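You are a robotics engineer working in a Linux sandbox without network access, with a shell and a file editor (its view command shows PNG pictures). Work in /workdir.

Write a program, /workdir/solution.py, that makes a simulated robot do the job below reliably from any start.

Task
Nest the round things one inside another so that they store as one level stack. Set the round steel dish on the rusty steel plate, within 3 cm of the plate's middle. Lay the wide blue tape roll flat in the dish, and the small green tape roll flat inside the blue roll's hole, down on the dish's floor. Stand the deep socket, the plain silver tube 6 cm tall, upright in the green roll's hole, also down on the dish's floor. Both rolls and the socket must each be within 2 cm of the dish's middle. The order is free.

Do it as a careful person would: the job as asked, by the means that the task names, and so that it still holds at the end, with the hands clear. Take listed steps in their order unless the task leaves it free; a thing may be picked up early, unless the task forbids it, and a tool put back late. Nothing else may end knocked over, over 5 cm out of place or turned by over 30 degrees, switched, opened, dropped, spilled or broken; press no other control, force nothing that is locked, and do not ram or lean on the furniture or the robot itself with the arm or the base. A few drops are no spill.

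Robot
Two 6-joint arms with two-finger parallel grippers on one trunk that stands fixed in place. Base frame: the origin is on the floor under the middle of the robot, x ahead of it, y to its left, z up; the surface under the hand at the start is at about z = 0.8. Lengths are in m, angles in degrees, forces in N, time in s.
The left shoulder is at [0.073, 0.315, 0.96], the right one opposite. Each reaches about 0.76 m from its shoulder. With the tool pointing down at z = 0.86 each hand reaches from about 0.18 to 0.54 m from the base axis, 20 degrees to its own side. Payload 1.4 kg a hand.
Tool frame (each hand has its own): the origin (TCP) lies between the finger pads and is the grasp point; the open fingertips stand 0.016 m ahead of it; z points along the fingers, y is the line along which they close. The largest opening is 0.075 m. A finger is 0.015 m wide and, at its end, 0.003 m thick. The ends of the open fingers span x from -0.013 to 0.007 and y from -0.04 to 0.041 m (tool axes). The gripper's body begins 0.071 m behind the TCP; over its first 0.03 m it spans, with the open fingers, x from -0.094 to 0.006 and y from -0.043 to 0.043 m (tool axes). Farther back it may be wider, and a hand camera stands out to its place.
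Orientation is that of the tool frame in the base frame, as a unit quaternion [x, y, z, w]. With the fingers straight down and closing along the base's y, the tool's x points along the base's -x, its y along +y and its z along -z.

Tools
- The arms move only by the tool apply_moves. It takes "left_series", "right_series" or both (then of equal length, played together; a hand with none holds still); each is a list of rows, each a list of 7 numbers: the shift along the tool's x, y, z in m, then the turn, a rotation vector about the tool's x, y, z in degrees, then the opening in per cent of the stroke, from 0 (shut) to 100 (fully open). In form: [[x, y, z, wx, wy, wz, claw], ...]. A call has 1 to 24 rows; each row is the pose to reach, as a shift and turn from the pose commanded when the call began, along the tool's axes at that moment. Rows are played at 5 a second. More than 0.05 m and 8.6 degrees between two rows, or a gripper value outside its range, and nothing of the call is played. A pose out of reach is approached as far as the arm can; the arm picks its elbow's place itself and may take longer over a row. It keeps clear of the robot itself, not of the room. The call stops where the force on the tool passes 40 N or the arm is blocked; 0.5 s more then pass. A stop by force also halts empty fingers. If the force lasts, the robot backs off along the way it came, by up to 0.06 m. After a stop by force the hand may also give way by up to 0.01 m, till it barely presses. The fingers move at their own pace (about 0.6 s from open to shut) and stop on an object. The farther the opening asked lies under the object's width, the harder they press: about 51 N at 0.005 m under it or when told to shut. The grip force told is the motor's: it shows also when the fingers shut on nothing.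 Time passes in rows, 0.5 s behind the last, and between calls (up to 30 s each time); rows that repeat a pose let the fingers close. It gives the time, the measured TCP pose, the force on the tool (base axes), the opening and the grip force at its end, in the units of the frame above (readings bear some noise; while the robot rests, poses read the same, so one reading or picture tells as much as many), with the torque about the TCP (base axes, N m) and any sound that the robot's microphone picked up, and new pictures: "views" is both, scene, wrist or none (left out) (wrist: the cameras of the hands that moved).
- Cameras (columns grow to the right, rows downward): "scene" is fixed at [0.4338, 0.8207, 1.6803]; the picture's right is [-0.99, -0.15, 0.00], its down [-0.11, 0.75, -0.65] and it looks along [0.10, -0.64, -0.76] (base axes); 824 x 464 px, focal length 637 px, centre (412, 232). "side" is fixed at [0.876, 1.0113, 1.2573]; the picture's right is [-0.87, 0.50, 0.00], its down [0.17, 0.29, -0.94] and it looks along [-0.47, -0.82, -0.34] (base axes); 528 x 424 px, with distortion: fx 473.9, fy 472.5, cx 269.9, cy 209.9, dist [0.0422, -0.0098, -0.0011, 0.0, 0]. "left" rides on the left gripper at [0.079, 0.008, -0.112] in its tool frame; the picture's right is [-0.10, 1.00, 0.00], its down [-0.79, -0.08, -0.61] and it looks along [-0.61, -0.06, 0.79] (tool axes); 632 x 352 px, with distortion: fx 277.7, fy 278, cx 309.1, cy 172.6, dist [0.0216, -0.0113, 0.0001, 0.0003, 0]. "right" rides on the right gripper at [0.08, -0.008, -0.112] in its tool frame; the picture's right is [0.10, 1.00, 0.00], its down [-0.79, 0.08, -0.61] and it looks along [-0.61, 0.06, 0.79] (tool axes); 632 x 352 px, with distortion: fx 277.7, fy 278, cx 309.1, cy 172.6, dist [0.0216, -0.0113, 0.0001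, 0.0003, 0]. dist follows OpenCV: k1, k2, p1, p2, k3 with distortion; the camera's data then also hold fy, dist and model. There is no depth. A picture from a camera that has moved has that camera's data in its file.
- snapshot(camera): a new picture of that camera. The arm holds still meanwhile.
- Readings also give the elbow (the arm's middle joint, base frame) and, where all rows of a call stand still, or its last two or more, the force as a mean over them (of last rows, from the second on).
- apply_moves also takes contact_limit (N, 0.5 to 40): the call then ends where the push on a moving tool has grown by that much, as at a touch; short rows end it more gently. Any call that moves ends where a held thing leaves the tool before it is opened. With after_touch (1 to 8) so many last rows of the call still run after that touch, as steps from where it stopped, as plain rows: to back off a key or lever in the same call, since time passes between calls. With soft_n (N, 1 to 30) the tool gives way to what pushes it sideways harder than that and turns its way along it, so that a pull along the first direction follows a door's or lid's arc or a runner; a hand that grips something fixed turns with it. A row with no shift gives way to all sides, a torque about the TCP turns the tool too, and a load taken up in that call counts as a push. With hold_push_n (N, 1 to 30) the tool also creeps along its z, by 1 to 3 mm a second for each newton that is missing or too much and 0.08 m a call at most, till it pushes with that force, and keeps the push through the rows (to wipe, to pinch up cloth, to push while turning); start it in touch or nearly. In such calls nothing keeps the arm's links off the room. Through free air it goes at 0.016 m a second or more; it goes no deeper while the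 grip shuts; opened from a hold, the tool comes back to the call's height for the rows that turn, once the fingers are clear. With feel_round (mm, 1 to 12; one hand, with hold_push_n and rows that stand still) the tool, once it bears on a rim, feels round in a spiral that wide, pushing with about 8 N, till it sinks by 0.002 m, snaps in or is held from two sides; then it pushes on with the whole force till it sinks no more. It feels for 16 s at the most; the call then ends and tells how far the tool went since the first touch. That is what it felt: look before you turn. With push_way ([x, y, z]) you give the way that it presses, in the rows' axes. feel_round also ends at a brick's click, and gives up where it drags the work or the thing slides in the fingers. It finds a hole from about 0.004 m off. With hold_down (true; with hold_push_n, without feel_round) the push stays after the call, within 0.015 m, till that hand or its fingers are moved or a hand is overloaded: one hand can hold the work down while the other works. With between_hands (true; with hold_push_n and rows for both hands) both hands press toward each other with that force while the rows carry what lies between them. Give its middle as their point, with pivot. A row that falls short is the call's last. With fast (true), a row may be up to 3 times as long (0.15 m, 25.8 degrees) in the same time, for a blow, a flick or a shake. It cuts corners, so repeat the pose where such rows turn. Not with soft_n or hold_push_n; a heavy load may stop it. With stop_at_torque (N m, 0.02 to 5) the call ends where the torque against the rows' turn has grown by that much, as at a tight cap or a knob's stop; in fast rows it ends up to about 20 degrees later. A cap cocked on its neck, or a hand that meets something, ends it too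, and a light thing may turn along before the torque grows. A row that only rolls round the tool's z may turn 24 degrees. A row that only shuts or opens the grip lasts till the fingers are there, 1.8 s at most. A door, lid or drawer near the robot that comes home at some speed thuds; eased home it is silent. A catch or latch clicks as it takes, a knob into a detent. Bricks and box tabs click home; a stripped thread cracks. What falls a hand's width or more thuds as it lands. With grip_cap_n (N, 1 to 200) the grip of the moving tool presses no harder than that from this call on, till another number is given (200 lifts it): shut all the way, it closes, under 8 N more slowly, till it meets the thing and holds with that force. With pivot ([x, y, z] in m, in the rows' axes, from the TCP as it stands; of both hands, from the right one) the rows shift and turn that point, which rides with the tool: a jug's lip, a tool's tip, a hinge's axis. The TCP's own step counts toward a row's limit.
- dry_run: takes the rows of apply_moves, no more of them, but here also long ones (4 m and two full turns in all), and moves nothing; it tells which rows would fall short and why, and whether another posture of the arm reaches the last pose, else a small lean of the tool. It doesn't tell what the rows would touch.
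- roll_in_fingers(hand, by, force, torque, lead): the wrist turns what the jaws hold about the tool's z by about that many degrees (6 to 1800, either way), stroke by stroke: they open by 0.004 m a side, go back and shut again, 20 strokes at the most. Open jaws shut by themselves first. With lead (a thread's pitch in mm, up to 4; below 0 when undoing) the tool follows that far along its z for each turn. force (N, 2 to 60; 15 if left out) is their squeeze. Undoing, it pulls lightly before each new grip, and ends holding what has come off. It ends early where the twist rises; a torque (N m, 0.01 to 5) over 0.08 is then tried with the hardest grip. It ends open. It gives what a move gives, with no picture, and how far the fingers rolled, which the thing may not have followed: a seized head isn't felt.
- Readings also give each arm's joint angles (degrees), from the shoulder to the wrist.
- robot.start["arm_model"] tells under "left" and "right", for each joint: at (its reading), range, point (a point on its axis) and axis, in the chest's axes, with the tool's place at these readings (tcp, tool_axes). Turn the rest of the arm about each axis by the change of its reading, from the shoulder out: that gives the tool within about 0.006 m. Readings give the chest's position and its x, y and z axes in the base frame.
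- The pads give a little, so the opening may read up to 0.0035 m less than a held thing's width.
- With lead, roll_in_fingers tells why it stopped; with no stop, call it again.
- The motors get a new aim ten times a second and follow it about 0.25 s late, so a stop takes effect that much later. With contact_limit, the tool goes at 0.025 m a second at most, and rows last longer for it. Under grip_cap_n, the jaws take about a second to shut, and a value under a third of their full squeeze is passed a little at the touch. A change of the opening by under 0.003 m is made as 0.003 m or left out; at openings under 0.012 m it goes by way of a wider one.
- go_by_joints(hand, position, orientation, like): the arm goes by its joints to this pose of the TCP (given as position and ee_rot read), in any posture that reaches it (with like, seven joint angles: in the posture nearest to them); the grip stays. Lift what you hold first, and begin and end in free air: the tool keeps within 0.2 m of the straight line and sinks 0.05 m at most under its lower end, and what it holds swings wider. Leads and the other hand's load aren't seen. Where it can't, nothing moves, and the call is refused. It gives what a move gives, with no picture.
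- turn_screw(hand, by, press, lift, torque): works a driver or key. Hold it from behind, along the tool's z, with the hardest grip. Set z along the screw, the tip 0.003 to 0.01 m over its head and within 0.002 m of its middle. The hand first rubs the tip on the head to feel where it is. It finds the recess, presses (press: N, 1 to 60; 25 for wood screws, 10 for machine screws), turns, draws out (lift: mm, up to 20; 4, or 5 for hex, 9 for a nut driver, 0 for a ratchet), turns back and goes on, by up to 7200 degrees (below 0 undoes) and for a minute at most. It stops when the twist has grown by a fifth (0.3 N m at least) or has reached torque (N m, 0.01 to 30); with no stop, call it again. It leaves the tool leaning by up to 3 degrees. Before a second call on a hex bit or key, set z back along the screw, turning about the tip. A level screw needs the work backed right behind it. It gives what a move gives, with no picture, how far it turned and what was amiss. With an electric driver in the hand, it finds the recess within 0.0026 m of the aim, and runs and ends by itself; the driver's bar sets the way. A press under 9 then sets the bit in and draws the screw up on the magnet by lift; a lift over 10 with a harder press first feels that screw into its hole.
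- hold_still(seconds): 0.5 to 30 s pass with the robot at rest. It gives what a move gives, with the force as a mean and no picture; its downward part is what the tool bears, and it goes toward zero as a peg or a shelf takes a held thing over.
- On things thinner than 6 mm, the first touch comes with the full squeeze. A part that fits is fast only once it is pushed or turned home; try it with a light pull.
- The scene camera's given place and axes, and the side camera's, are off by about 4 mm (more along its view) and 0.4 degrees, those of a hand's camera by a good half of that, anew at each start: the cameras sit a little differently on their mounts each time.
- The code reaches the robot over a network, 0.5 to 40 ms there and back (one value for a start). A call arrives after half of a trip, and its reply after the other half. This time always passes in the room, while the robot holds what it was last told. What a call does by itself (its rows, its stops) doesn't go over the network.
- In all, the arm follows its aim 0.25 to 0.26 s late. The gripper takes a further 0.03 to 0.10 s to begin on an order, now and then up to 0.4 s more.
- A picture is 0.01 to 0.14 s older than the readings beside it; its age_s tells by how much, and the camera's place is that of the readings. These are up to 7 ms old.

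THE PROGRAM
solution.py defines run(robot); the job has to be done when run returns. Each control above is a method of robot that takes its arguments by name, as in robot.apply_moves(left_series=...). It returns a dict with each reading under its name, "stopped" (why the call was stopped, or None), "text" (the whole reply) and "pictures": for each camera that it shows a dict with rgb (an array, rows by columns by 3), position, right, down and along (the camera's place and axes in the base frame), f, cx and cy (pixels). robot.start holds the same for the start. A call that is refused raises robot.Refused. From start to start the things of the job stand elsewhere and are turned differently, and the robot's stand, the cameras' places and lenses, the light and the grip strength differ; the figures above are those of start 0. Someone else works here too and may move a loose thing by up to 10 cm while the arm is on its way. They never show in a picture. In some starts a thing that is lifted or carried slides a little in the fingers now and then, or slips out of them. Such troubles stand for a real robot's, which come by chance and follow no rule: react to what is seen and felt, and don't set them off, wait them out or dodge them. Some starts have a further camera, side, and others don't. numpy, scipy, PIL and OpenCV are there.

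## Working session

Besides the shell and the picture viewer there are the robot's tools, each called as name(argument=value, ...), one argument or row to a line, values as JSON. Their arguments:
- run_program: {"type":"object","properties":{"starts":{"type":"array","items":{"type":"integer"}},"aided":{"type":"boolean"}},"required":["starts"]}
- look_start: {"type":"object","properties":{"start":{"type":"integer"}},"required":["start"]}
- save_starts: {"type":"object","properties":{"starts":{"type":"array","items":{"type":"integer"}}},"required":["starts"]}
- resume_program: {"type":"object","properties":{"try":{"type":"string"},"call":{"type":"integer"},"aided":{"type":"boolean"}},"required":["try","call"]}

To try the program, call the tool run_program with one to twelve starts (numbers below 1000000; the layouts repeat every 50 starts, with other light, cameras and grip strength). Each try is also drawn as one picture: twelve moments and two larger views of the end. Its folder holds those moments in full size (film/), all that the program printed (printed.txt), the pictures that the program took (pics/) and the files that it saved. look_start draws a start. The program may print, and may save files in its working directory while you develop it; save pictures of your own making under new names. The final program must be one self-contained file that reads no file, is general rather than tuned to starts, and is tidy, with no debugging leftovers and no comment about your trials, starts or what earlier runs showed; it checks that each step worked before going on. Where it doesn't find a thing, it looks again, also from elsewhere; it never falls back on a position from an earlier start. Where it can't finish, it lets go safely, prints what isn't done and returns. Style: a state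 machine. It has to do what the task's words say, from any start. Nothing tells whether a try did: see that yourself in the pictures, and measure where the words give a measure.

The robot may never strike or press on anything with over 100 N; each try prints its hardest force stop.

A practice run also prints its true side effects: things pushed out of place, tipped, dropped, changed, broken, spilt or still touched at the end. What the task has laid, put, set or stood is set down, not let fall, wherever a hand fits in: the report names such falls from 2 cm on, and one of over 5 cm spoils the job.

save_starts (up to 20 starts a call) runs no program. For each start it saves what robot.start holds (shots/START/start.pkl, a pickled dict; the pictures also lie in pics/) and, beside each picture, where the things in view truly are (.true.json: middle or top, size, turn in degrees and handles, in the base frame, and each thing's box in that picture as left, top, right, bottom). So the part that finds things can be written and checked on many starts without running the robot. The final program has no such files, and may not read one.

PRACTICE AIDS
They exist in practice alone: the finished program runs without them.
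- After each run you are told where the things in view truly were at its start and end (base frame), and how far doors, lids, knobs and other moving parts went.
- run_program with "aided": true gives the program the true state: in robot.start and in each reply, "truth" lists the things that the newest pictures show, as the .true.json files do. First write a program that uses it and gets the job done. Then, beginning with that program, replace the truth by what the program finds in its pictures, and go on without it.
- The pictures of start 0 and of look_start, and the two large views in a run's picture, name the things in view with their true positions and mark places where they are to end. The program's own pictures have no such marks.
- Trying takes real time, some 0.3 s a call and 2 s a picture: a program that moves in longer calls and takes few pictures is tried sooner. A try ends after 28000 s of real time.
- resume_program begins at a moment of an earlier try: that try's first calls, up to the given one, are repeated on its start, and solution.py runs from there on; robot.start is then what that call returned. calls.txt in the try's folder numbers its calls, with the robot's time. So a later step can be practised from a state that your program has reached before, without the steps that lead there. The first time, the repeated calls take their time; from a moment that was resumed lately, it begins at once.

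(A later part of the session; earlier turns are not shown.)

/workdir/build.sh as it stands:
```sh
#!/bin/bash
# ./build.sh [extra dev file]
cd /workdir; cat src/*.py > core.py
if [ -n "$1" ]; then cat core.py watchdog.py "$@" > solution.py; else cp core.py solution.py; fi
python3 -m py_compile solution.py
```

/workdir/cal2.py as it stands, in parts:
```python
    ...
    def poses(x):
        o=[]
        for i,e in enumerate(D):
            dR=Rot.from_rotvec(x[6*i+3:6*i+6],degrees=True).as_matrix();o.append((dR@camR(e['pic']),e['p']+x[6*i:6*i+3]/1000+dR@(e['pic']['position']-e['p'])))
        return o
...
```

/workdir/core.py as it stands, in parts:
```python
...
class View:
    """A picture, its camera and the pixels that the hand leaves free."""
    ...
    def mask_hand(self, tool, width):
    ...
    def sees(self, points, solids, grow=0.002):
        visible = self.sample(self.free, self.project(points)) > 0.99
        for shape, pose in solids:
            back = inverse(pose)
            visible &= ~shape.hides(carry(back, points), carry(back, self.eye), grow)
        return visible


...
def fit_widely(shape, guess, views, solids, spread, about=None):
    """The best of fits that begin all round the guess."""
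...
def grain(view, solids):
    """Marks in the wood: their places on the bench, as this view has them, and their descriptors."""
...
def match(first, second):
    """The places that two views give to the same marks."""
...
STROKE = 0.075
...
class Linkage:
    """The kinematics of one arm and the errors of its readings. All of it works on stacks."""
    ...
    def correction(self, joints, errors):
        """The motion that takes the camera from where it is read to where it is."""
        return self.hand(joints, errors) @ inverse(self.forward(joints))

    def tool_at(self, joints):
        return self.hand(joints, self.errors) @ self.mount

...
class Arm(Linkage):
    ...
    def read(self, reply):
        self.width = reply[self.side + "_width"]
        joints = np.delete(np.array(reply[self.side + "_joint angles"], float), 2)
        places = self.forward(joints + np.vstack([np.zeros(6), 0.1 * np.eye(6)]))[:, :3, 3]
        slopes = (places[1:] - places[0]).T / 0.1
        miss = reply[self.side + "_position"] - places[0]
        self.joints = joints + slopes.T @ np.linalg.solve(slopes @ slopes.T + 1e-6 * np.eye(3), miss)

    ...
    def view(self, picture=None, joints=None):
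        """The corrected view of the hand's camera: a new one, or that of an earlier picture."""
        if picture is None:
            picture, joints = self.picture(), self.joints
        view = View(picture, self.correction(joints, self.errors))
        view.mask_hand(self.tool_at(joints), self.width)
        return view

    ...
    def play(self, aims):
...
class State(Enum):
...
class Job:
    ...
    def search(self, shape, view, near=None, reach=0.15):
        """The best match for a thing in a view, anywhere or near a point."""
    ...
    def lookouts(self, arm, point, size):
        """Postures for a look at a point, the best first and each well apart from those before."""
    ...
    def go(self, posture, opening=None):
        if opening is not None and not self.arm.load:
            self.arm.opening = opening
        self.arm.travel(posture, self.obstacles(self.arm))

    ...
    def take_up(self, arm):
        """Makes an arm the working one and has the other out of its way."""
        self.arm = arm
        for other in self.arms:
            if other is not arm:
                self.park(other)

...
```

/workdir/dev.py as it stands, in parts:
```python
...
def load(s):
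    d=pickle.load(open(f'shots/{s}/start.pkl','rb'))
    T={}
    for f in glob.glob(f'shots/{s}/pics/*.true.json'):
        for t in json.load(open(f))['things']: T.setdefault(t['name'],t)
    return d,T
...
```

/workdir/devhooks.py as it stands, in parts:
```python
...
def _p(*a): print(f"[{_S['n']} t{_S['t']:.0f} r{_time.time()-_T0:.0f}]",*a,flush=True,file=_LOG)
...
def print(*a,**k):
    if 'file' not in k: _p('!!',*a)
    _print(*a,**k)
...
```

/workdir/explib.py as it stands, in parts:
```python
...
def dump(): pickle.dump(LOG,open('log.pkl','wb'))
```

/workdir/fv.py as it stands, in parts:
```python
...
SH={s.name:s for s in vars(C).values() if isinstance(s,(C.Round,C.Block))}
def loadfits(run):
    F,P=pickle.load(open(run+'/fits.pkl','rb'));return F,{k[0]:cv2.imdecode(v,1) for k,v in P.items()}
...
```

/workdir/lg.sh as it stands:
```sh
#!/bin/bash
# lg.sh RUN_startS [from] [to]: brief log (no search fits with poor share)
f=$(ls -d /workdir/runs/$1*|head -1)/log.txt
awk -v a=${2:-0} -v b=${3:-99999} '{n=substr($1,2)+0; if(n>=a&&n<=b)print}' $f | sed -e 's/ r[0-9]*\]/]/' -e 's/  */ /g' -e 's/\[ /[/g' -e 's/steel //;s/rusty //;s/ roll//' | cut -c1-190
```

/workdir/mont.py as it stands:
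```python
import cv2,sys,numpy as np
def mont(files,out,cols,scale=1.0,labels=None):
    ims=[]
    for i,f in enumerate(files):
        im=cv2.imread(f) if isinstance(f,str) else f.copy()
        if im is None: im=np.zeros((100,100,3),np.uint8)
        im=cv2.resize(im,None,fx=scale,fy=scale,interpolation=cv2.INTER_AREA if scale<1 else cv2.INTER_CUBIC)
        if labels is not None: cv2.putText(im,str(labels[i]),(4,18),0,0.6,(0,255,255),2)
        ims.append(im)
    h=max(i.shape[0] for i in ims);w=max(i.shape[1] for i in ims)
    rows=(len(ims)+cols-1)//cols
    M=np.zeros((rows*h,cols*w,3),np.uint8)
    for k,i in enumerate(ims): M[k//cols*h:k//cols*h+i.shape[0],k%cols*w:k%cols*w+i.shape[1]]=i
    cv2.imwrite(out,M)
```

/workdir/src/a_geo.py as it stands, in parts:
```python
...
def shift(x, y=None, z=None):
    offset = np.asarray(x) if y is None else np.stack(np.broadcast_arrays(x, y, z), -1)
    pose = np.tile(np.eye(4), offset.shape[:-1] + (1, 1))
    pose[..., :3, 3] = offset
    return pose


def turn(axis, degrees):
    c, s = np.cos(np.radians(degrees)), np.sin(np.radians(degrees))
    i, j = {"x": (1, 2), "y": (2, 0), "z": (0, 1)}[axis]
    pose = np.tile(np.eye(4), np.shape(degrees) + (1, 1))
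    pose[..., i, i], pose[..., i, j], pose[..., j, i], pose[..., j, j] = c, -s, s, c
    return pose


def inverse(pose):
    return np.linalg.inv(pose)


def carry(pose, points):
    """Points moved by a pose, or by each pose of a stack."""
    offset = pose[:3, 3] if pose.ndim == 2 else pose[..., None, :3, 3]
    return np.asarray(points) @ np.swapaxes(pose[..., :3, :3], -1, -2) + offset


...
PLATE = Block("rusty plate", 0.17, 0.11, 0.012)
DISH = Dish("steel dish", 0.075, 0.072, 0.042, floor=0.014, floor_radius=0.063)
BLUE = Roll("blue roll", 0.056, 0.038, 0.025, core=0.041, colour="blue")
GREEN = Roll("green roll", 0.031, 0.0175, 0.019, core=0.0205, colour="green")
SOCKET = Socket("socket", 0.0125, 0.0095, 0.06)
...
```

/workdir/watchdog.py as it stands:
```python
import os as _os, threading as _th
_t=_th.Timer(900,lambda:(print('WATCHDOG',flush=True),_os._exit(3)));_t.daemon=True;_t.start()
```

```bash
cd /workdir && ./lg.sh 008_start1 36 150 | grep -v "share 0.[0-6]" | head -120
```

```text
[36 t81] cal left marks 172 views 6 err [1.7 3.4 -8.3 0.2 -0.7 -2.2 -0. 0.1 1.3 -0.2 -1.3 0. 0.1] mount [2.2 -3.4 -0.2] edge 338 marks [328.9 336.5 338.5]
[36 t81] furniture {'cardboard box': array([828., -69.]), 'red pail': array([648., -456.])}
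[36 t81] == CHOOSE 
[36 t81] == PLAN dish
[37 t85] travel left [394.1 25.3 932.5] tilt 10 dq [-0.1 -0.3 0.5 -0.1 0.1 -0.1]
[38 t85] fit plate [38] at [433.8 -21.4 801.5] slope 0.7 share 0.87 shown 0.90 moved [-10.5 -3.4 1.7] TRUE err [-5.3 -6.4 1.5] 0
[39 t88] travel left [368.2 250.2 958.9] tilt 10 dq [0.1 -0.1 -0.2 0.1 0.5 0.4]
[40 t88] fit dish [40] at [414.2 241.4 802.6] slope 0.2 share 0.96 shown 0.98 moved [-13.4 1.5 2.2] TRUE err [-8.8 -1.6 2.6] 0
[40 t88] plan left cost 2.4 tilt 22 spot None q [-8.6 13.7 124.2 22.5 80.7 18.1]
[40 t88] == GRASP dish
[41 t92] travel left [380. 304.7 885.6] tilt 22 dq [0. -0. -0. -0.1 0. -0.3]
[42 t92] fit dish [42] at [408.7 242. 802.2] slope 0.2 share 0.95 shown 0.64 moved [-5.5 0.6 -0.4] TRUE err [-14.4 -0.9 2.2] 0
[43 t93] settled [373.7 304.9 862.2] err [-0.8 -0.1 -1.4 -0.2 0.5 -0. ]
[45 t96] settled [373.7 304.9 839.7] err [1. -0. 0.5 0.1 0.1 0.2]
[46 t97] grip 0.0 width 0.0046
[48 t100] settled [373.7 304.9 884.7] err [0.1 4.5 -1. 1.6 0.5 0.2]
[49 t100] wide dish [49] at [408.5 249. 837.4] slope 4.0 share 0.78 shown 0.60 moved [-0.1 1.3 -6.8] TRUE err [-11.4 -3.4 0.4] 4
[49 t100] == PLACE dish
[50 t106] travel left [425.2 52.5 894.9] tilt 22 dq [-0. 0.4 0.2 0.9 -0.2 0. ]
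[51 t107] settled [429.5 50.8 898.9] err [0.2 1.7 -2.8 0.7 0.1 0.3]
[52 t107] wide dish [52] at [433.3 -18.1 854.3] slope 1.0 share 0.91 shown 0.60 moved [-1.1 1.1 0.9] TRUE err [-11.6 -3.4 3.3] 3
[52 t107] fit plate [52] at [429.2 -20.5 801.5] slope 0.7 share 1.00 shown 0.23 moved [-4.6 0.9 -0. ] TRUE err [-9.8 -5.5 1.5] 0
[53 t108] settled [429.8 49.9 880.7] err [-0.2 1.8 -1.4 0.7 -0.2 0.1]
[54 t108] wide dish [54] at [433.5 -18.4 838.1] slope 0.8 share 0.90 shown 0.61 moved [-0.3 0.7 0.3] TRUE err [-13.5 -3.7 3.1] 2
[54 t108] fit plate [54] at [426.5 -20.9 801.5] slope 0.7 share 1.00 shown 0.24 moved [-7.3 0.6 -0. ] TRUE err [-12.6 -5.8 1.5] 0
[55 t110] settled [429.7 49.2 857.2] err [-0.3 0.9 0. 0.3 0.1 -0.1]
[58 t114] grip 0.02 width 0.0205
[59 t117] == CHECK dish
[60 t120] travel left [373.8 31. 959.7] tilt 20 dq [0. -0.1 0.1 -0.1 0.2 0.2]
[61 t120] fit dish [61] at [438.4 -22.4 816.2] slope 1.3 share 0.92 shown 0.86 moved [3.5 -0.9 1.6] TRUE err [-10.6 -2.9 4.2] 0
[61 t120] == CHOOSE dish
[61 t120] == PLAN green
[62 t124] travel left [547.8 216.4 918.4] tilt 20 dq [-0. -0.4 0.7 -0.4 -0.2 -0.4]
[63 t124] fit green [63] at [612.7 202.3 799.7] slope 0.3 share 0.96 shown 1.00 moved [-12.4 -0.6 -0. ] TRUE err [-8.3 -2.7 0.2] 0
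[63 t124] plan left cost 6.5 tilt 25 spot None q [10. 61.6 48.9 43.7 89.4 -6.7]
[63 t124] == GRASP green
[64 t126] travel left [610.6 203.4 862.4] tilt 26 dq [-0. 0.6 -0.8 -0.3 0. 0.2]
[65 t126] fit green [65] at [611.3 202.5 800.1] slope 0.5 share 0.95 shown 1.00 moved [-1.4 0.2 0.3] TRUE err [-9.7 -2.5 0.6] 0
[70 t132] settled [605.7 204.1 841.1] err [0.3 -0. 3.7 -0. 0. 0.2]
[72 t135] settled [605.7 204.1 818.6] err [-0.9 0.6 0.6 0.2 0.3 -0.1]
[73 t136] grip 0.0 width 0.0604
[74 t138] settled [605.7 204.1 863.6] err [-1.7 0.1 -2.4 -0.1 0.9 -0.2]
[75 t138] wide green [75] at [609.2 203.3 841.9] slope 0.6 share 0.98 shown 0.87 moved [-0.1 0.7 -0.7] TRUE err [-9.7 -1.6 1.4] 1
[75 t138] == PLACE green
[77 t145] travel left [433.7 -20.7 890.6] tilt 25 dq [0.1 -0.1 0.2 -0.3 -0.1 0.1]
[77 t145] settled [434. -19.5 890.3] err [-0.2 -1.2 0.3 -0.3 -0.1 -0.1]
[78 t145] wide green [78] at [437.8 -24. 871.2] slope 0.3 share 1.00 shown 0.87 moved [-0.4 -0.3 -0.1] TRUE err [-12.2 -1.9 1.7] 1
[78 t145] fit dish [78] at [437.2 -21.7 814.5] slope 0.8 share 0.99 shown 0.49 moved [-1.3 0.7 -1.7] TRUE err [-11.9 -2.4 2.5] 0
[79 t146] settled [433.1 -18.4 873.4] err [-1.5 -0.5 -0. -0.2 0. -0. ]
[80 t146] wide green [80] at [435.7 -22.5 854.1] slope 0.3 share 0.90 shown 0.88 moved [0.1 -0.3 0.1] TRUE err [-12.3 -1.5 2.6] 1
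[80 t146] fit dish [80] at [436.6 -20.9 814.7] slope 0.8 share 0.95 shown 0.61 moved [-0.5 0.7 0.2] TRUE err [-12.4 -1.7 2.7] 0
[82 t149] settled [432.6 -17.4 869.4] err [0.7 0.7 -0.1 -0.1 -0. 0.1]
[83 t150] settled [432.6 -17.4 850.4] err [0.5 1.2 1.3 -0. 0.3 0.2]
[86 t155] grip 0.075 width 0.075
[87 t157] == CHECK green
[88 t159] travel left [400.3 11.5 918.3] tilt 19 dq [-0.2 0. 0.4 0.4 -0.1 -0.1]
[89 t159] fit green [89] at [437.8 -27.5 829.1] slope 1.0 share 0.87 shown 1.00 moved [-0.7 -4.1 0.4] TRUE err [-10.3 -3.4 3.6] 0
[89 t159] == CHOOSE green
[89 t159] == PLAN blue
[91 t166] travel left [253.3 408.6 980.8] tilt 20 dq [-0.1 -0.4 -0.3 0. 0.2 0.1]
[92 t170] travel right [427.1 -218.8 924.6] tilt 10 dq [-0.1 0.1 0. -0.6 -0.3 0.2]
[93 t170] fit blue [93] at [446.5 -206.7 803.3] slope 0.7 share 1.00 shown 1.00 moved [-27.6 2.1 3.3] TRUE err [-22.6 -1.8 3.8] 0
[94 t173] travel right [410.1 -49.7 927.8] tilt 9 dq [-0.2 0.6 -0.8 0.8 0.3 -0.1]
[95 t173] fit green [95] at [428.3 -25.8 831. ] slope 0.6 share 0.92 shown 1.00 moved [-9.5 1.7 1.8] TRUE err [-19.8 -1.7 5.5] 0
[95 t173] plan right cost 2.7 tilt 10 spot None q [21. 33.8 95.1 36. 89.9 -1.7]
[95 t173] == GRASP blue
[96 t176] travel right [423.7 -164.7 869.8] tilt 10 dq [-0.1 0. 0.6 -0.4 -0.3 0. ]
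[97 t176] fit blue [97] at [447.3 -209.6 804.2] slope 0.9 share 1.00 shown 0.84 moved [0.8 -2.9 0.9] TRUE err [-21.8 -4.8 4.7] 0
[98 t177] settled [426.5 -167.4 851.3] err [-0.9 0.8 -0.3 -0.1 0.1 -0.1]
[103 t183] settled [426.5 -167.4 828.8] err [-0.9 -0.5 -1.1 -0.2 0.1 -0.1]
[104 t185] grip 0.0 width 0.017
[105 t187] settled [426.5 -167.4 873.8] err [-4.3 -0.7 -3.9 0.2 0.8 -0.1]
[106 t187] wide blue [106] at [442.1 -209.5 846.8] slope 0.4 share 0.98 shown 0.72 moved [-0.4 0.8 2. ] TRUE err [-21.9 -4.6 4.3] 1
[106 t187] == PLACE blue
[107 t191] travel right [387.6 -3.1 893.4] tilt 10 dq [-0.1 0.2 -0.2 0.3 -0.5 0. ]
[107 t191] settled [388.3 -2.8 893.8] err [-0.8 -0.3 -0.4 0.1 0.6 -0.1]
[108 t191] wide blue [108] at [427.1 -26.3 870. ] slope 0.7 share 1.00 shown 0.72 moved [-0.1 -0.2 -0.2] TRUE err [-18.7 -3.3 5.5] 1
[108 t191] fit green [108] at [429.1 -26.3 830.7] slope 0.5 share 1.00 shown 0.46 moved [0.8 -0.5 -0.2] TRUE err [-19. -2.3 5.2] 0
[109 t193] settled [389.2 -3.3 876.9] err [-2. -0.9 -4. -0.4 0.3 -0. ]
[110 t193] wide blue [110] at [427. -27.8 850. ] slope 0.5 share 0.98 shown 0.70 moved [0.1 -0.5 0.1] TRUE err [-18.9 -3.8 5.5] 1
[110 t193] fit green [110] at [429.7 -27.4 830.9] slope 0.2 share 1.00 shown 0.66 moved [0.6 -1.1 0.1] TRUE err [-18.3 -3.4 5.4] 0
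[113 t196] settled [389.7 -4. 872.8] err [-0.4 -0.1 -1. 0.2 0. -0.1]
[114 t198] settled [389.7 -4. 853.8] err [-0.4 0.7 1.5 0.4 0.3 -0.3]
[117 t202] grip 0.023 width 0.023
[118 t205] == CHECK blue
[119 t206] travel right [384.7 -59.3 950.9] tilt 8 dq [0. 0.6 0.3 0.8 0.1 -0.2]
[120 t206] fit blue [120] at [429. -26.1 832.9] slope 1.0 share 0.99 shown 0.91 moved [0.3 -0.1 1.4] TRUE err [-18.1 -5.3 7.4] 0
[120 t206] == CHOOSE blue
[120 t206] == PLAN blue
[120 t206] plan right cost 2.1 tilt 15 spot None q [42.8 38.6 80.3 40.6 87.9 -8.4]
[120 t206] == GRASP blue
[121 t208] travel right [391.4 1. 904.6] tilt 17 dq [-0.1 -0.6 0.5 -0.7 -0.1 -0. ]
[122 t208] fit blue [122] at [426.5 -23.7 830.4] slope 1.0 share 1.00 shown 0.82 moved [-2.5 2.5 -2.5] TRUE err [-20.5 -2.9 4.9] 0
[123 t210] settled [387.3 2.2 877.4] err [-0.4 0.9 1.3 0.4 0.1 -0.1]
[129 t218] settled [387.3 2.2 854.9] err [-2. 3.5 10.4 1. -0.3 0.1]
[129 t218] !! grasp: the fingers do not get round the blue
[129 t218] == RECOVER blue
[130 t220] grip 0.046 width 0.0456
[131 t222] == CHOOSE blue
[131 t222] == PLAN blue
[133 t229] travel right [235.7 -410.8 971.6] tilt 15 dq [-0.3 0.5 -0.2 -0.3 1.3 -0.4]
[135 t236] travel left [390.4 9.9 956.6] tilt 10 dq [-0.1 -0. -0.2 0.1 0.1 -0.4]
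[136 t236] fit blue [136] at [436.3 -27.3 830.7] slope 0.2 share 0.93 shown 1.00 moved [9.8 -3.6 0.3] TRUE err [-9.7 -4.4 5.2] 0
[138 t243] travel left [252.3 406.5 979.5] tilt 20 dq [0.2 -0.4 -0.1 0.3 0.1 0. ]
[138 t243] plan right cost 2.1 tilt 15 spot None q [42.2 40.3 77.9 42.1 87.7 -10.3]
[138 t243] == GRASP blue
[140 t251] travel right [400.2 0.6 900.2] tilt 15 dq [-0.1 0.6 -1.1 0.1 0.1 0.2]
[141 t251] fit blue [141] at [426.4 -25.4 831. ] slope 0.9 share 1.00 shown 0.83 moved [-10. 1.9 0.3] TRUE err [-19.6 -2.6 5.5] 0
[146 t257] settled [387.2 0.6 877.8] err [-0. -0.1 0.8 -0.7 -0.4 -0. ]
```

```bash
cd /workdir && cat > x_caldata.py <<'E'

def _choose(s):
    for arm in s.arms[::1]:
        s.take_up(arm)
        for sh in ((DISH,GREEN,PLATE,SOCKET) if arm.side=='left' else (PLATE,BLUE,SOCKET)):
            t=_S['truth'].get(sh)
            if not t: continue
            c=np.array(t['centre']);s.poses[sh]=shift(c-[0,0,sh.height/2])@turn('z',s.poses[sh] is None and 0 or 0) if sh is not PLATE else s.poses[sh]
            L=list(itertools.islice(s.lookouts(arm,c+[0,0,sh.height/2],sh.reach),9))
            for q in L[::4]:
                try: s.go(q,STROKE)
                except Setback as e: print(e);continue
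                arm.view();_p('view',sh.name,_S['n'])
    return State.FINISH
Job.choose=_choose
E
sed -i "s/@turn('z',s.poses\[sh\] is None and 0 or 0)//" x_caldata.py; ./build.sh devhooks.py x_caldata.py
```

```text
(no output)
```

run_program(
  starts=[0,1,5,10,23,25],
  aided=true,
)

```text
start 0: the program ran to its end; ended at 159 s after 71 calls; force stops 0; side effects: none; picture: runs/009_start0/film.png
truly, at the start (base frame, m): steel parts dish middle [0.593, 0.346, 0.821], turned -159.0 degrees; steel plate middle [0.568, -0.032, 0.806], turned 57.0 degrees; masking tape middle [0.469, -0.299, 0.812], turned -59.0 degrees; insulating tape middle [0.755, 0.196, 0.809], turned -165.0 degrees; deep socket middle [0.768, 0.065, 0.994], turned -90.0 degrees; drift punch middle [0.725, -0.178, 0.976], turned -70.0 degrees; red pail middle [0.724, -0.45, 0.98], turned -90.0 degrees; ball bearing race middle [0.71, -0.118, 0.97], turned -90.0 degrees; rusty 11 mm combination wrench middle [0.768, -0.195, 0.968], turned -2.0 degrees; 9 mm combination wrench middle [0.763, -0.165, 0.968], turned -10.0 degrees; pail handle middle [0.678, -0.581, 1.023], turned to -0.0 degrees (shut 0.0, open 237.0); rusty 11 mm combination wrench middle [0.703, 0.002, 0.968], turned -88.0 degrees; spark plug box middle [0.807, -0.179, 0.986], turned -60.0 degrees; steel case lid middle [0.767, -0.068, 0.961], turned to -0.0 degrees (shut 0.0, open 100.0); 3/8 in combination wrench middle [0.72, 0.001, 0.975], turned -76.0 degrees
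truly, at the end (base frame, m): steel parts dish middle [0.593, 0.346, 0.821], turned -159.0 degrees; steel plate middle [0.568, -0.032, 0.806], turned 57.0 degrees; masking tape middle [0.469, -0.299, 0.812], turned -59.0 degrees; insulating tape middle [0.755, 0.196, 0.809], turned -165.0 degrees; deep socket middle [0.768, 0.065, 0.994], turned -90.0 degrees
truly, parts that move: pail handle turns from 0 (shut) to 237 (open) degrees: -0 at the start, -0 to -0 on the way, -0 at the end; steel case lid turns from 0 (shut) to 100 (open) degrees: -0 at the start, -0 to -0 on the way, -0 at the end

start 1: the program ran to its end; ended at 164 s after 77 calls; force stops 0; side effects: none; picture: runs/009_start1/film.png
truly, at the start (base frame, m): steel parts dish middle [0.423, 0.243, 0.821], turned -42.0 degrees; steel plate middle [0.439, -0.015, 0.806], turned -94.0 degrees; masking tape middle [0.469, -0.205, 0.812], turned -26.0 degrees; insulating tape middle [0.621, 0.205, 0.809], turned -112.0 degrees; deep socket middle [0.718, 0.065, 0.994], turned -90.0 degrees; drift punch middle [0.675, -0.178, 0.976], turned -70.0 degrees; red pail middle [0.674, -0.45, 0.98], turned -90.0 degrees; ball bearing race middle [0.66, -0.118, 0.97], turned -90.0 degrees; rusty 11 mm combination wrench middle [0.718, -0.195, 0.968], turned -2.0 degrees; 9 mm combination wrench middle [0.713, -0.165, 0.968], turned -10.0 degrees; spark plug box middle [0.757, -0.179, 0.986], turned -60.0 degrees; rusty 11 mm combination wrench middle [0.653, 0.002, 0.968], turned -88.0 degrees; steel case lid middle [0.717, -0.068, 0.961], turned to -0.0 degrees (shut 0.0, open 100.0); 3/8 in combination wrench middle [0.67, 0.001, 0.975], turned -76.0 degrees; 10 mm combination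 wrench middle [0.685, 0.011, 0.968], turned -94.0 degrees
truly, at the end (base frame, m): steel parts dish middle [0.423, 0.243, 0.821], turned -42.0 degrees; steel plate middle [0.439, -0.015, 0.806], turned -94.0 degrees; masking tape middle [0.469, -0.205, 0.812], turned -26.0 degrees; insulating tape middle [0.621, 0.205, 0.809], turned -112.0 degrees; deep socket middle [0.718, 0.065, 0.994], turned -90.0 degrees; red pail middle [0.674, -0.45, 0.98], turned -90.0 degrees
truly, parts that move: steel case lid turns from 0 (shut) to 100 (open) degrees: -0 at the start, -0 to -0 on the way, -0 at the end

start 5: the program ran to its end; ended at 163 s after 76 calls; force stops 0; side effects: none; picture: runs/009_start5/film.png
truly, at the start (base frame, m): steel parts dish middle [0.47, 0.282, 0.821], turned 149.0 degrees; steel plate middle [0.501, -0.087, 0.806], turned -160.0 degrees; masking tape middle [0.515, -0.269, 0.812], turned -164.0 degrees; insulating tape middle [0.762, 0.118, 0.809], turned -134.0 degrees; deep socket middle [0.718, 0.015, 0.994], turned -90.0 degrees; drift punch middle [0.675, -0.228, 0.976], turned -70.0 degrees; ball bearing race middle [0.66, -0.168, 0.97], turned -90.0 degrees; rusty 11 mm combination wrench middle [0.718, -0.245, 0.968], turned -2.0 degrees; 9 mm combination wrench middle [0.713, -0.215, 0.968], turned -10.0 degrees; red pail middle [0.674, -0.5, 0.98], turned -90.0 degrees; rusty 11 mm combination wrench middle [0.653, -0.048, 0.968], turned -88.0 degrees; steel case lid middle [0.717, -0.118, 0.961], turned to -0.0 degrees (shut 0.0, open 100.0); spark plug box middle [0.757, -0.229, 0.986], turned -60.0 degrees; 3/8 in combination wrench middle [0.67, -0.049, 0.975], turned -76.0 degrees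; 10 mm combination wrench middle [0.685, -0.039, 0.968], turned -94.0 degrees; rivet tin middle [0.72, -0.05, 0.982], turned -82.0 degrees
truly, at the end (base frame, m): steel parts dish middle [0.47, 0.282, 0.821], turned 149.0 degrees; steel plate middle [0.501, -0.087, 0.806], turned -160.0 degrees; masking tape middle [0.515, -0.269, 0.812], turned -164.0 degrees; insulating tape middle [0.762, 0.118, 0.809], turned -134.0 degrees; deep socket middle [0.718, 0.015, 0.994], turned -90.0 degrees; red pail middle [0.674, -0.5, 0.98], turned -90.0 degrees; pail handle middle [0.628, -0.631, 1.023], turned to -0.0 degrees (shut 0.0, open 237.0)
truly, parts that move: steel case lid turns from 0 (shut) to 100 (open) degrees: -0 at the start, -0 to -0 on the way, -0 at the end; pail handle turns from 0 (shut) to 237 (open) degrees: -0 at the start, -0 to -0 on the way, -0 at the end

start 10: the program ran to its end; ended at 183 s after 80 calls; force stops 0; side effects: none; picture: runs/009_start10/film.png
truly, at the start (base frame, m): steel parts dish middle [0.399, 0.377, 0.821], turned -23.0 degrees; steel plate middle [0.314, 0.025, 0.806], turned -173.0 degrees; masking tape middle [0.285, -0.183, 0.812], turned 102.0 degrees; insulating tape middle [0.699, 0.309, 0.809], turned -104.0 degrees; deep socket middle [0.618, 0.115, 0.994], turned -90.0 degrees; drift punch middle [0.575, -0.128, 0.976], turned -70.0 degrees; ball bearing race middle [0.56, -0.068, 0.97], turned -90.0 degrees; rusty 11 mm combination wrench middle [0.618, -0.145, 0.968], turned -2.0 degrees; red pail middle [0.574, -0.4, 0.98], turned -90.0 degrees; 9 mm combination wrench middle [0.613, -0.115, 0.968], turned -10.0 degrees; spark plug box middle [0.657, -0.129, 0.986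], turned -60.0 degrees; rusty 11 mm combination wrench middle [0.553, 0.052, 0.968], turned -88.0 degrees; 10 mm combination wrench middle [0.585, 0.061, 0.968], turned -94.0 degrees; 3/8 in combination wrench middle [0.57, 0.051, 0.975], turned -76.0 degrees; steel case lid middle [0.617, -0.018, 0.961], turned to -0.0 degrees (shut 0.0, open 100.0); rivet tin middle [0.62, 0.05, 0.982], turned -82.0 degrees
truly, at the end (base frame, m): steel parts dish middle [0.399, 0.377, 0.821], turned -23.0 degrees; steel plate middle [0.314, 0.025, 0.806], turned -173.0 degrees; masking tape middle [0.285, -0.183, 0.812], turned 102.0 degrees; insulating tape middle [0.699, 0.309, 0.809], turned -104.0 degrees; deep socket middle [0.618, 0.115, 0.994], turned -90.0 degrees; pail handle middle [0.528, -0.531, 1.023], turned to -0.0 degrees (shut 0.0, open 237.0)
truly, parts that move: steel case lid turns from 0 (shut) to 100 (open) degrees: -0 at the start, -0 to -0 on the way, -0 at the end; pail handle turns from 0 (shut) to 237 (open) degrees: -0 at the start, -0 to -0 on the way, -0 at the end

start 23: the program ran to its end; ended at 184 s after 78 calls; force stops 0; side effects: none; picture: runs/009_start23/film.png
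truly, at the start (base frame, m): steel parts dish middle [0.54, 0.419, 0.821], turned 83.0 degrees; steel plate middle [0.367, 0.158, 0.806], turned -33.0 degrees; masking tape middle [0.356, -0.185, 0.812], turned -168.0 degrees; insulating tape middle [0.719, 0.26, 0.809], turned 16.0 degrees; deep socket middle [0.668, 0.165, 0.994], turned -90.0 degrees; red pail middle [0.624, -0.35, 0.98], turned -90.0 degrees; pail handle middle [0.578, -0.481, 1.023], turned to -0.0 degrees (shut 0.0, open 237.0); drift punch middle [0.625, -0.078, 0.976], turned -70.0 degrees; rusty 11 mm combination wrench middle [0.668, -0.095, 0.968], turned -2.0 degrees; ball bearing race middle [0.61, -0.018, 0.97], turned -90.0 degrees; perforated steel strip middle [0.702, -0.391, 1.027], turned -92.0 degrees; 9 mm combination wrench middle [0.663, -0.065, 0.968], turned -10.0 degrees
truly, at the end (base frame, m): steel parts dish middle [0.54, 0.419, 0.821], turned 83.0 degrees; steel plate middle [0.367, 0.158, 0.806], turned -33.0 degrees; masking tape middle [0.356, -0.185, 0.812], turned -168.0 degrees; insulating tape middle [0.719, 0.26, 0.809], turned 16.0 degrees; deep socket middle [0.668, 0.165, 0.994], turned -90.0 degrees; pail handle middle [0.578, -0.481, 1.023], turned to -0.0 degrees (shut 0.0, open 237.0); red pail middle [0.624, -0.35, 0.98], turned -90.0 degrees; perforated steel strip middle [0.702, -0.391, 1.027], turned -92.0 degrees
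truly, parts that move: pail handle turns from 0 (shut) to 237 (open) degrees: -0 at the start, -0 to -0 on the way, -0 at the end; steel case lid turns from 0 (shut) to 100 (open) degrees: -0 at the start, -0 to -0 on the way, -0 at the end

start 25: the program ran to its end; ended at 239 s after 119 calls; force stops 0; side effects: none; picture: runs/009_start25/film.png
truly, at the start (base frame, m): steel parts dish middle [0.386, 0.338, 0.821], turned 10.0 degrees; steel plate middle [0.445, 0.031, 0.806], turned 100.0 degrees; masking tape middle [0.292, -0.106, 0.812], turned 163.0 degrees; insulating tape middle [0.545, 0.375, 0.809], turned -99.0 degrees; deep socket middle [0.618, 0.115, 0.994], turned -90.0 degrees; drift punch middle [0.575, -0.128, 0.976], turned -70.0 degrees; ball bearing race middle [0.56, -0.068, 0.97], turned -90.0 degrees; bit brace middle [0.608, -0.365, 0.963], turned 32.0 degrees; rusty 11 mm combination wrench middle [0.618, -0.145, 0.968], turned -2.0 degrees; 9 mm combination wrench middle [0.613, -0.115, 0.968], turned -10.0 degrees; red pail middle [0.574, -0.4, 0.98], turned -90.0 degrees; spark plug box middle [0.657, -0.129, 0.986], turned -60.0 degrees; rusty 11 mm combination wrench middle [0.553, 0.052, 0.968], turned -88.0 degrees; 10 mm combination wrench middle [0.585, 0.061, 0.968], turned -94.0 degrees; 3/8 in combination wrench middle [0.57, 0.051, 0.975], turned -76.0 degrees; steel case lid middle [0.617, -0.018, 0.961], turned to -0.0 degrees (shut 0.0, open 100.0)
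truly, at the end (base frame, m): steel parts dish middle [0.386, 0.338, 0.821], turned 10.0 degrees; steel plate middle [0.445, 0.031, 0.806], turned 100.0 degrees; masking tape middle [0.292, -0.106, 0.812], turned 163.0 degrees; insulating tape middle [0.545, 0.375, 0.809], turned -99.0 degrees; deep socket middle [0.618, 0.115, 0.994], turned -90.0 degrees; red pail middle [0.574, -0.4, 0.98], turned -90.0 degrees; bit brace middle [0.608, -0.365, 0.963], turned 32.0 degrees; drift punch middle [0.575, -0.128, 0.976], turned -70.0 degrees; pail handle middle [0.528, -0.531, 1.023], turned to -0.0 degrees (shut 0.0, open 237.0); ball bearing race middle [0.56, -0.068, 0.97], turned -90.0 degrees; rusty 11 mm combination wrench middle [0.618, -0.145, 0.968], turned -2.0 degrees; 9 mm combination wrench middle [0.613, -0.115, 0.968], turned -10.0 degrees; perforated steel strip middle [0.652, -0.441, 1.027], turned -92.0 degrees; spark plug box middle [0.657, -0.129, 0.986], turned -60.0 degrees; flat file middle [0.684, -0.366, 0.998], turned -92.0 degrees; steel case lid middle [0.617, -0.018, 0.961], turned to -0.0 degrees (shut 0.0, open 100.0)
truly, parts that move: steel case lid turns from 0 (shut) to 100 (open) degrees: -0 at the start, -0 to -0 on the way, -0 at the end; pail handle turns from 0 (shut) to 237 (open) degrees: -0 at the start, -0 to -0 on the way, -0 at the end
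finish: row 1 steps farther than a row can; nothing moved
choose: row 1 steps farther than a row can; nothing moved
choose: row 1 steps farther than a row can; nothing moved
choose: row 2 steps farther than a row can; nothing moved
choose: row 1 steps farther than a row can; nothing moved
choose: row 1 steps farther than a row can; nothing moved
choose: row 1 steps farther than a row can; nothing moved
```

```bash
cd /workdir && ./lg.sh 009_start25 30 75 | grep -v " fit " | cut -c1-150 | head -30; cat dev.py | head -30; cat > cs1.py <<'E'
"""collect grain + landmarks per view of the caldata runs"""
from fv import *
import itertools
def collect(run):
    F,P=loadfits(run);_,CAL=pickle.load(open(run+'/play.pkl','rb'))
    truth=CAL[-1][5];ents={}
    for side,i,q,w,cam,tr in CAL: ents[i]=(side,q,w,cam)
    log=open(run+'/log.txt').read();import re
    nums=lambda s:np.array([float(x) for x in s.split()])
    err={m[0]:(nums(m[1])/np.r_[[1000]*3,[1]*10],nums(m[2])/1000) for m in re.findall(r'cal (\w+) .*? err \[(.*?)\] mount \[(.*?)\]',log)}
    last=int(re.search(r'\[(\d+) .*?furniture',log)[1])
    sk=np.array(truth['socket']['centre'])
    sol={C.CARTON:C.shift(sk[0]-.083+.19,sk[1]+.025-.1575,.8),C.PAIL:C.shift(sk[0]-.044,sk[1]-.515,.8)}
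    fixed={}
    for f in F:
        if f['views'][0]['id']<8 and f['share']>.75 and np.linalg.norm(f['pose'][:2,3]-truth[f['name']]['centre'][:2])<.03: fixed.setdefault(f['name'],f['pose'])
    for n,t in truth.items():
        sh=SH[n];T=C.shift(np.array(t['centre'])-[0,0,sh.height/2]);T[2,3]=.964 if sh is C.SOCKET else .8
        if sh is C.PLATE: T[:3,:3]=fixed[n][:3,:3]
        sol[sh]=T
    out=[]
    for i,(side,q,w,cam) in sorted(ents.items()):
        if i<8: continue
        L=C.Linkage(side);L.errors=err[side][0];L.mount=C.shift(err[side][1])
        V=C.View(dict(cam,rgb=P[i]),L.correction(q,L.errors));V.mask_hand(L.tool_at(q),w)
        raw=C.View(dict(cam,rgb=P[i])).pose;back=C.inverse(V.pose)
        pl,ds=C.grain(V,list(sol.items()));marks={}
        for sh in (C.PLATE,C.DISH,C.BLUE,C.GREEN,C.SOCKET):
            if np.linalg.norm(sol[sh][:3,3]-V.eye)>.4 or not V.sees(sol[sh][None,:3,3]+[0,0,sh.height],[])[0]: continue
            r=C.fit_widely(sh,sol[sh],[V],[e for e in sol.items() if e[0] is not sh],np.diag([.012,.012,.006,1,1,2]))
            if r.share>.8 and r.shown>(.4 if sh is C.SOCKET else .6): marks[sh.name]=(C.carry(back,C.carry(r.pose,[0,0,sh.height])),C.carry(sol[sh],[0,0,sh.height]),r.share,r.shown)
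        out.append(dict(id=i,side=side,q=q,raw=raw,places=pl,local=C.carry(back,pl),ds=ds,marks=marks,survey=i<=last))
    M={}
    for a,b in itertools.combinations(range(len(out)),2):
        m=C.match((out[a]['places'],out[a]['ds']),(out[b]['places'],out[b]['ds']))
        if len(m):
            idx=lambda k,o:np.argmin(np.linalg.norm(out[o]['places'][None]-m[:,k,None],axis=-1),1)
            M[a,b]=np.stack([out[a]['local'][idx(0,a)],out[b]['local'][idx(1,b)]],1)
    for o in out: o['n']=len(o.pop('places'));o.pop('ds');o.pop('local')
    return dict(views=out,M=M,fixed=fixed,truth={k.name:v for k,v in sol.items()},err=err)
if __name__=='__main__':
    D={}
    for run in sorted(glob.glob('runs/009_*')):
        D[run]=d=collect(run);print(run,len(d['views']),'pairs',len(d['M']),'marks',sum(map(len,d['M'].values())),'cross',sum(len(m) for (a,b),m in d['M'].items() if d['views'][a]['side']!=d['views'][b]['side']),'landmarks',[''.join(k[0]+k[-1] for k in v['marks']) or '-' for v in d['views']],[v['n'] for v in d['views']])
    pickle.dump(D,open('v/cal.pkl','wb'))
E
time python3 cs1.py
```

```text
[30 t72] cal left marks 593 views 5 err [1.6 2.7 -3.2 0.1 0.3 2.5 -0. 0.6 -0.9 0.3 0.4 -0. 1.1] mount [-2. 1. -0.2] edge 233 marks [240.1 242.4 248.7]
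[30 t72] furniture {'cardboard box': array([723., -15.]), 'red pail': array([568., -392.])}
[31 t78] travel left [323.6 331.6 956.5] tilt 10 dq [-0.3 -0.1 0.3 0. -0.1 0. ]
[32 t78] view dish 32
[33 t81] travel left [285.1 296.9 973.4] tilt 20 dq [0.2 -0.2 -0.1 -0.2 0.1 -0. ]
[34 t81] view dish 34
[36 t88] travel left [300.1 406.9 971.8] tilt 20 dq [-0.1 0.1 0. -0.1 0.2 0.1]
[37 t88] view dish 37
[38 t94] travel left [511.8 369.9 901. ] tilt 11 dq [-0.1 -0.5 0.4 -0.6 -0.4 -0.4]
[39 t94] view green 39
[40 t96] travel left [488.2 350.3 881. ] tilt 30 dq [0. -0. 0.2 0.3 -0. -0.1]
[41 t96] view green 41
[42 t99] travel left [402.3 353.1 937.4] tilt 30 dq [0.1 -0.1 -0.1 0.3 0.2 0. ]
[43 t99] view green 43
[44 t103] travel left [391.1 66.1 931.5] tilt 10 dq [0.1 0.2 -0.2 -0. -0.5 -0.1]
[45 t103] view plate 45
[46 t105] travel left [361.8 90.2 903. ] tilt 30 dq [0.1 -0.2 0.2 -0.3 0.5 0. ]
[47 t105] view plate 47
[48 t108] travel left [343.2 152.1 990.8] tilt 20 dq [-0. -0.3 -0.4 0.4 0. 0.3]
[49 t108] view plate 49
[50 t111] travel left [533.2 143.2 1081.2] tilt 40 dq [0. 0.3 0.2 -0.1 0. -0.2]
[51 t111] view socket 51
[52 t115] travel left [558.8 103.2 1055.2] tilt 49 dq [-0.1 0. 0.5 -0.2 -0.4 -0.4]
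[53 t115] view socket 53
[55 t122] travel left [479.8 206.1 1055.3] tilt 60 dq [0. -0.4 0.2 -0.4 0.3 0.2]
[56 t122] view socket 56
[57 t126] travel left [258.5 419. 982.9] tilt 19 dq [0.1 -0.2 0.2 -0.1 -0.1 0. ]
[59 t134] travel right [394.5 -10.2 933.3] tilt 10 dq [0.3 -0. -0.2 0.2 0.2 0.1]
[60 t134] view plate 60
[61 t136] travel right [367.1 -36.1 903.3] tilt 30 dq [-0.1 -0.1 -0.1 0.3 -0.3 -0.1]
import json,pickle,glob,os,cv2
import numpy as np
from mont import mont
def load(s):
    d=pickle.load(open(f'shots/{s}/start.pkl','rb'))
    T={}
    for f in glob.glob(f'shots/{s}/pics/*.true.json'):
        for t in json.load(open(f))['things']: T.setdefault(t['name'],t)
    return d,T
def proj(p,P):
    R=np.array([p['right'],p['down'],p['along']]); q=(np.asarray(P,float)-np.array(p['position']))@R.T
    x=q[...,0]/q[...,2];y=q[...,1]/q[...,2]
    if 'dist' in p:
        k1,k2,p1,p2,k3=p['dist'];r2=x*x+y*y;s=1+k1*r2+k2*r2*r2
        x,y=x*s+2*p1*x*y+p2*(r2+2*x*x),y*s+p1*(r2+2*y*y)+2*p2*x*y
    return np.stack([p['f']*x+p['cx'],p.get('fy',p['f'])*y+p['cy']],-1)
def ortho(p,c,z,half,res):
    n=int(2*half/res); u=(np.arange(n)-n/2+.5)*res
    Y,X=np.meshgrid(c[1]-u,c[0]-u)
    uv=proj(p,np.stack([X,Y,np.full_like(X,z)],-1)).astype(np.float32)
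    return cv2.remap(np.ascontiguousarray(p['rgb'][...,::-1]),uv[...,0],uv[...,1],cv2.INTER_CUBIC)
def circ(c,r,z,n=90):
    a=np.linspace(0,2*np.pi,n); return np.stack([c[0]+r*np.cos(a),c[1]+r*np.sin(a),np.full(n,z)],-1)
def drawc(im,p,P,col,sc=1):
    q=(P-np.array(p['position']))@np.array(p['along'])
    if q.min()<0.02: return
    uv=proj(p,P)
    if np.abs(uv).max()>3000: return
    cv2.polylines(im,[(((uv+.5)*sc-.5)*16).astype(np.int32)],False,col,1,cv2.LINE_AA,4)
def rect(t,z):
runs/009_start0 28 pairs 254 marks 22541 cross 7863 landmarks ['bl', '-', 're', '-', 'rebl', '-', 'sh', 'sh', '-', 're', '-', 're', 're', 'sh', 'sh', 'sh', 'gl', 're', 're', 're', 'st', 're', 're', 're', 'bl', 'bl', 'bl', 'st'] [1349, 1177, 1332, 1255, 894, 1445, 1790, 1425, 1659, 1340, 1532, 1439, 1592, 1600, 1601, 1676, 1070, 1080, 1216, 1417, 0, 1494, 1600, 1456, 1266, 1260, 1438, 0]
runs/009_start1 31 pairs 238 marks 9499 cross 2983 landmarks ['rebl', 'bl', 'rebl', 'rebl', '-', 're', 're', '-', 'sh', 'resh', 'shgl', 're', 'regl', 'sh', 'sh', 'sh', 'gl', 'gl', 'gl', 're', 're', 'rebl', 'st', 'st', 're', 're', 'rebl', 'rebl', 'rebl', 'rebl', 'st'] [1091, 967, 825, 370, 564, 1081, 809, 1574, 1282, 601, 1016, 1022, 928, 1388, 1393, 1610, 1733, 1711, 863, 1392, 1254, 991, 36, 0, 975, 1058, 592, 632, 576, 1075, 38]
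runs/009_start10 29 pairs 199 marks 15840 cross 4822 landmarks ['bl', '-', 're', 're', 'sh', '-', '-', '-', '-', 're', 'sh', 'sh', 'sh', 'gl', 'gl', 're', 're', 're', '-', 'st', 'st', 're', 're', 're', 'bl', 'bl', 'bl', 'st', 'st'] [957, 1166, 1168, 1270, 1479, 1240, 1300, 1455, 1351, 1323, 1586, 1657, 1624, 1626, 1509, 1426, 1316, 986, 513, 52, 0, 1310, 1352, 1275, 1098, 1018, 1338, 157, 45]
runs/009_start23 31 pairs 199 marks 9927 cross 3376 landmarks ['-', '-', 'bl', 'bl', 're', 're', '-', '-', 're', 'resh', 're', '-', 're', '-', 'sh', 'sh', 'shgl', 'gl', 're', 're', 're', 'st', '-', 'st', 're', 're', 're', 'bl', 'bl', 'bl', 'st'] [1921, 1329, 1131, 1186, 1407, 1546, 1734, 1172, 1179, 1031, 1330, 1622, 1493, 1515, 1670, 1753, 1681, 1319, 1530, 1743, 1789, 475, 45, 1, 1276, 1365, 1672, 1282, 1588, 1744, 0]Traceback (most recent call last):
  File "/workdir/cs1.py", line 44, in <module>
    D[run]=d=collect(run);print(run,len(d['views']),'pairs',len(d['M']),'marks',sum(map(len,d['M'].values())),'cross',sum(len(m) for (a,b),m in d['M'].items() if d['views'][a]['side']!=d['views'][b]['side']),'landmarks',[''.join(k[0]+k[-1] for k in v['marks']) or '-' for v in d['views']],[v['n'] for v in d['views']])
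             ~~~~~~~^^^^^
  File "/workdir/cs1.py", line 19, in collect
    if sh is C.PLATE: T[:3,:3]=fixed[n][:3,:3]
                               ~~~~~^^^
KeyError: 'rusty plate'

real	1m0.725s
user	1m19.643s
sys	0m3.869s
```

```bash
cd /workdir && python3 - <<'E'
from fv import *
for run in sorted(glob.glob('runs/009_*')):
    F,P=loadfits(run);_,CAL=pickle.load(open(run+'/play.pkl','rb'));t=CAL[-1][5]['rusty plate']
    print(run,t.get('turn_deg',t.get('turn')),[(f['views'][0]['id'],round(np.degrees(np.arctan2(f['pose'][1,0],f['pose'][0,0])),1),round(f['share'],2),round(f['shown'],2),(f['pose'][:2,3]-t['centre'][:2]).round(3)) for f in F if f['name']=='rusty plate'])
print(t)
E
./lg.sh 009_start25 58 80 | grep -v " fit " | cut -c1-150 | head -20
```

```text
runs/009_start0 None [(5, np.float64(56.4), np.float64(1.0), np.float64(1.0), array([-0.   , -0.007])), (5, np.float64(56.4), np.float64(0.55), np.float64(0.98), array([0.02 , 0.024]))]
runs/009_start1 None [(5, np.float64(86.6), np.float64(1.0), np.float64(0.6), array([ 0.005, -0.003])), (5, np.float64(176.4), np.float64(0.86), np.float64(0.46), array([ 0.034, -0.035]))]
runs/009_start10 None [(5, np.float64(7.6), np.float64(1.0), np.float64(1.0), array([-0.004, -0.006])), (5, np.float64(92.7), np.float64(0.73), np.float64(0.62), array([ 0.342, -0.555]))]
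runs/009_start23 None [(6, np.float64(147.1), np.float64(0.97), np.float64(1.0), array([-0.009, -0.001])), (6, np.float64(143.6), np.float64(0.67), np.float64(0.41), array([ 0.431, -0.549]))]
runs/009_start25 None [(5, np.float64(146.5), np.float64(0.79), np.float64(0.35), array([ 0.44 , -0.538])), (5, np.float64(9.7), np.float64(0.67), np.float64(0.65), array([ 0.039, -0.021]))]
runs/009_start5 None [(5, np.float64(18.1), np.float64(1.0), np.float64(0.61), array([-0.001, -0.003])), (5, np.float64(59.3), np.float64(0.44), np.float64(0.37), array([ 0.263, -0.437]))]
{'name': 'steel plate', 'centre': [0.501, -0.087, 0.806], 'size': [0.17, 0.11, 0.012], 'yaw': -160.0, 'tilt': 0, 'foot_top_z': [0.8, 0.812]}
[59 t134] travel right [394.5 -10.2 933.3] tilt 10 dq [0.3 -0. -0.2 0.2 0.2 0.1]
[60 t134] view plate 60
[61 t136] travel right [367.1 -36.1 903.3] tilt 30 dq [-0.1 -0.1 -0.1 0.3 -0.3 -0.1]
[62 t136] view plate 62
[63 t140] travel right [411.3 -65.8 901.6] tilt 30 dq [0. 0.1 0.1 -0.1 0.2 0.2]
[64 t140] view plate 64
[65 t144] travel right [266.2 -127.9 931.7] tilt 0 dq [-0.1 -0.4 0.5 -0. -0.2 -0.2]
[66 t144] view blue 66
[67 t148] travel right [226.8 -116.1 915.2] tilt 20 dq [0.2 -0.2 0.1 -0.3 0.1 0.3]
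[68 t148] view blue 68
[69 t150] travel right [164.3 -164.3 984.9] tilt 21 dq [0.4 -0.6 -0.2 0.2 0.1 0.4]
[70 t150] view blue 70
[71 t155] travel right [496.3 20.9 1077.9] tilt 50 dq [-0.4 0.8 -0.5 -0.3 -0.3 -0.2]
[72 t155] view socket 72
[73 t160] travel right [551.5 -37.8 1049.1] tilt 59 dq [-0. 0. 0.4 0.3 0.3 -0.1]
[74 t160] view socket 74
[74 t160] == FINISH 
[76 t168] !! finish: row 1 steps farther than a row can; nothing moved
[76 t168] == RECOVER 
[77 t169] grip 0.075 width 0.075
```

```bash
cd /workdir && python3 - <<'E'
from fv import *
np.set_printoptions(precision=1,suppress=True,linewidth=200)
PL,_=pickle.load(open('runs/009_start25/play.pkl','rb'))
for p in PL:
    if 73<=p['n']<=78: print(p['n'],p['side'],'q0',p['q0'],'a0',p['a0'],'first',p['aims'][0],'last',p['aims'][-1],len(p['aims']),'q1',p.get('q1'),'sag',p['sag'])
E
sed -n '76,79p' runs/009_start25/calls.txt | cut -c1-600; sed -i "s/if sh is C.PLATE: T\[:3,:3\]=fixed\[n\]\[:3,:3\]/if sh is C.PLATE: T=T@C.turn('z',t['yaw'])/" cs1.py; python3 cs1.py | cut -c1-70
```

```text
74 right q0 [ 19.3  33.9  60.4  36.6  48.6 -29.8] a0 [ 19.1  34.7  60.7  36.1  48.1 -30.1] first [ 19.5  33.8  60.7  36.1  48.1 -29.6] last [59.   5.9 84.9 52.8 62.4 18.3] 23 q1 [58.9  6.4 84.7 52.5 62.2 18.3] sag [-0.   0.1 -0.2  0.1 -0.  -0.1]
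75 right q0 [58.9  6.4 84.7 52.5 62.2 18.3] a0 [59.   5.9 84.9 52.8 62.4 18.3] first [59.3  5.9 84.9 52.8 62.4 18.3] last [ 99.8 -22.3 109.6  68.9  76.3  67.3] 23 q1 [ 83.4 -10.7  99.6  61.9  70.7  47.4] sag [-0.   0.2 -0.3 -0.1 -0.1 -0.2]
76 right q0 [ 83.4 -10.7  99.6  61.9  70.7  47.4] a0 [ 99.8 -22.3 109.6  68.9  76.3  67.3] first [109.7 -29.5 116.2  73.9  80.5  79.2] last [138.3 -50.2 135.   86.2  92.5 114.8] 23 q1 None sag [ 3. -3.  3.  3.  3.  3.]
76 right q0 [ 83.4 -10.7  99.6  61.9  70.7  47.4] a0 [ 99.8 -22.3 109.6  68.9  76.3  67.3] first [ 99.8 -22.3 109.6  68.9  76.3  67.3] last [ 99.8 -22.3 109.6  68.9  76.3  67.3] 3 q1 [ 83.4 -10.7  99.6  61.9  70.7  47.4] sag [ 3. -3.  3.  3.  3.  3.]
77 right q0 [ 83.4 -10.7  99.6  61.9  70.7  47.4] a0 [ 99.8 -22.3 109.6  68.9  76.3  67.3] first [ 92.6 -22.3 109.6  68.9  76.3  58.5] last [ 29.5 -18.1 113.4  62.6  83.7  26.4] 21 q1 [35.7  1.3 95.5 51.9 78.  32.4] sag [ 3. -3.  3.  3.  3.  3.]
78 right q0 [35.7  1.3 95.5 51.9 78.  32.4] a0 [ 29.5 -18.1 113.4  62.6  83.7  26.4] first [ 21.9 -26.  120.6  67.   85.   19.3] last [-32.6 -21.8 123.6  60.6  93.3  -2.5] 21 q1 None sag [-2.4 -3.   3.   3.   3.  -2.2]
78 left q0 [-29.9 -18.2 120.2  57.9  89.9   0. ] a0 [-30.3 -18.6 120.5  58.3  90.1   0.1] first [-30.3 -18.6 120.5  58.3  90.1   0.1] last [-30.3 -18.6 120.5  58.3  90.1   0.1] 3 q1 [-30.1 -18.3 120.4  58.   89.9   0.1] sag [-0.2  0.2 -0.2 -0.1 -0.1 -0.2]
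76 168.0 s apply_moves
77 169.1 s apply_moves
78 173.9 s apply_moves
79 175.0 s apply_moves
runs/009_start0 28 pairs 254 marks 22522 cross 7865 landmarks ['bl', '
runs/009_start1 31 pairs 240 marks 9493 cross 2985 landmarks ['rebl', 
runs/009_start10 29 pairs 199 marks 15856 cross 4829 landmarks ['bl', 
runs/009_start23 31 pairs 199 marks 9928 cross 3378 landmarks ['-', '-
runs/009_start25 41 pairs 382 marks 30637 cross 4084 landmarks ['bl', 
runs/009_start5 31 pairs 290 marks 25524 cross 11624 landmarks ['bl', 
```

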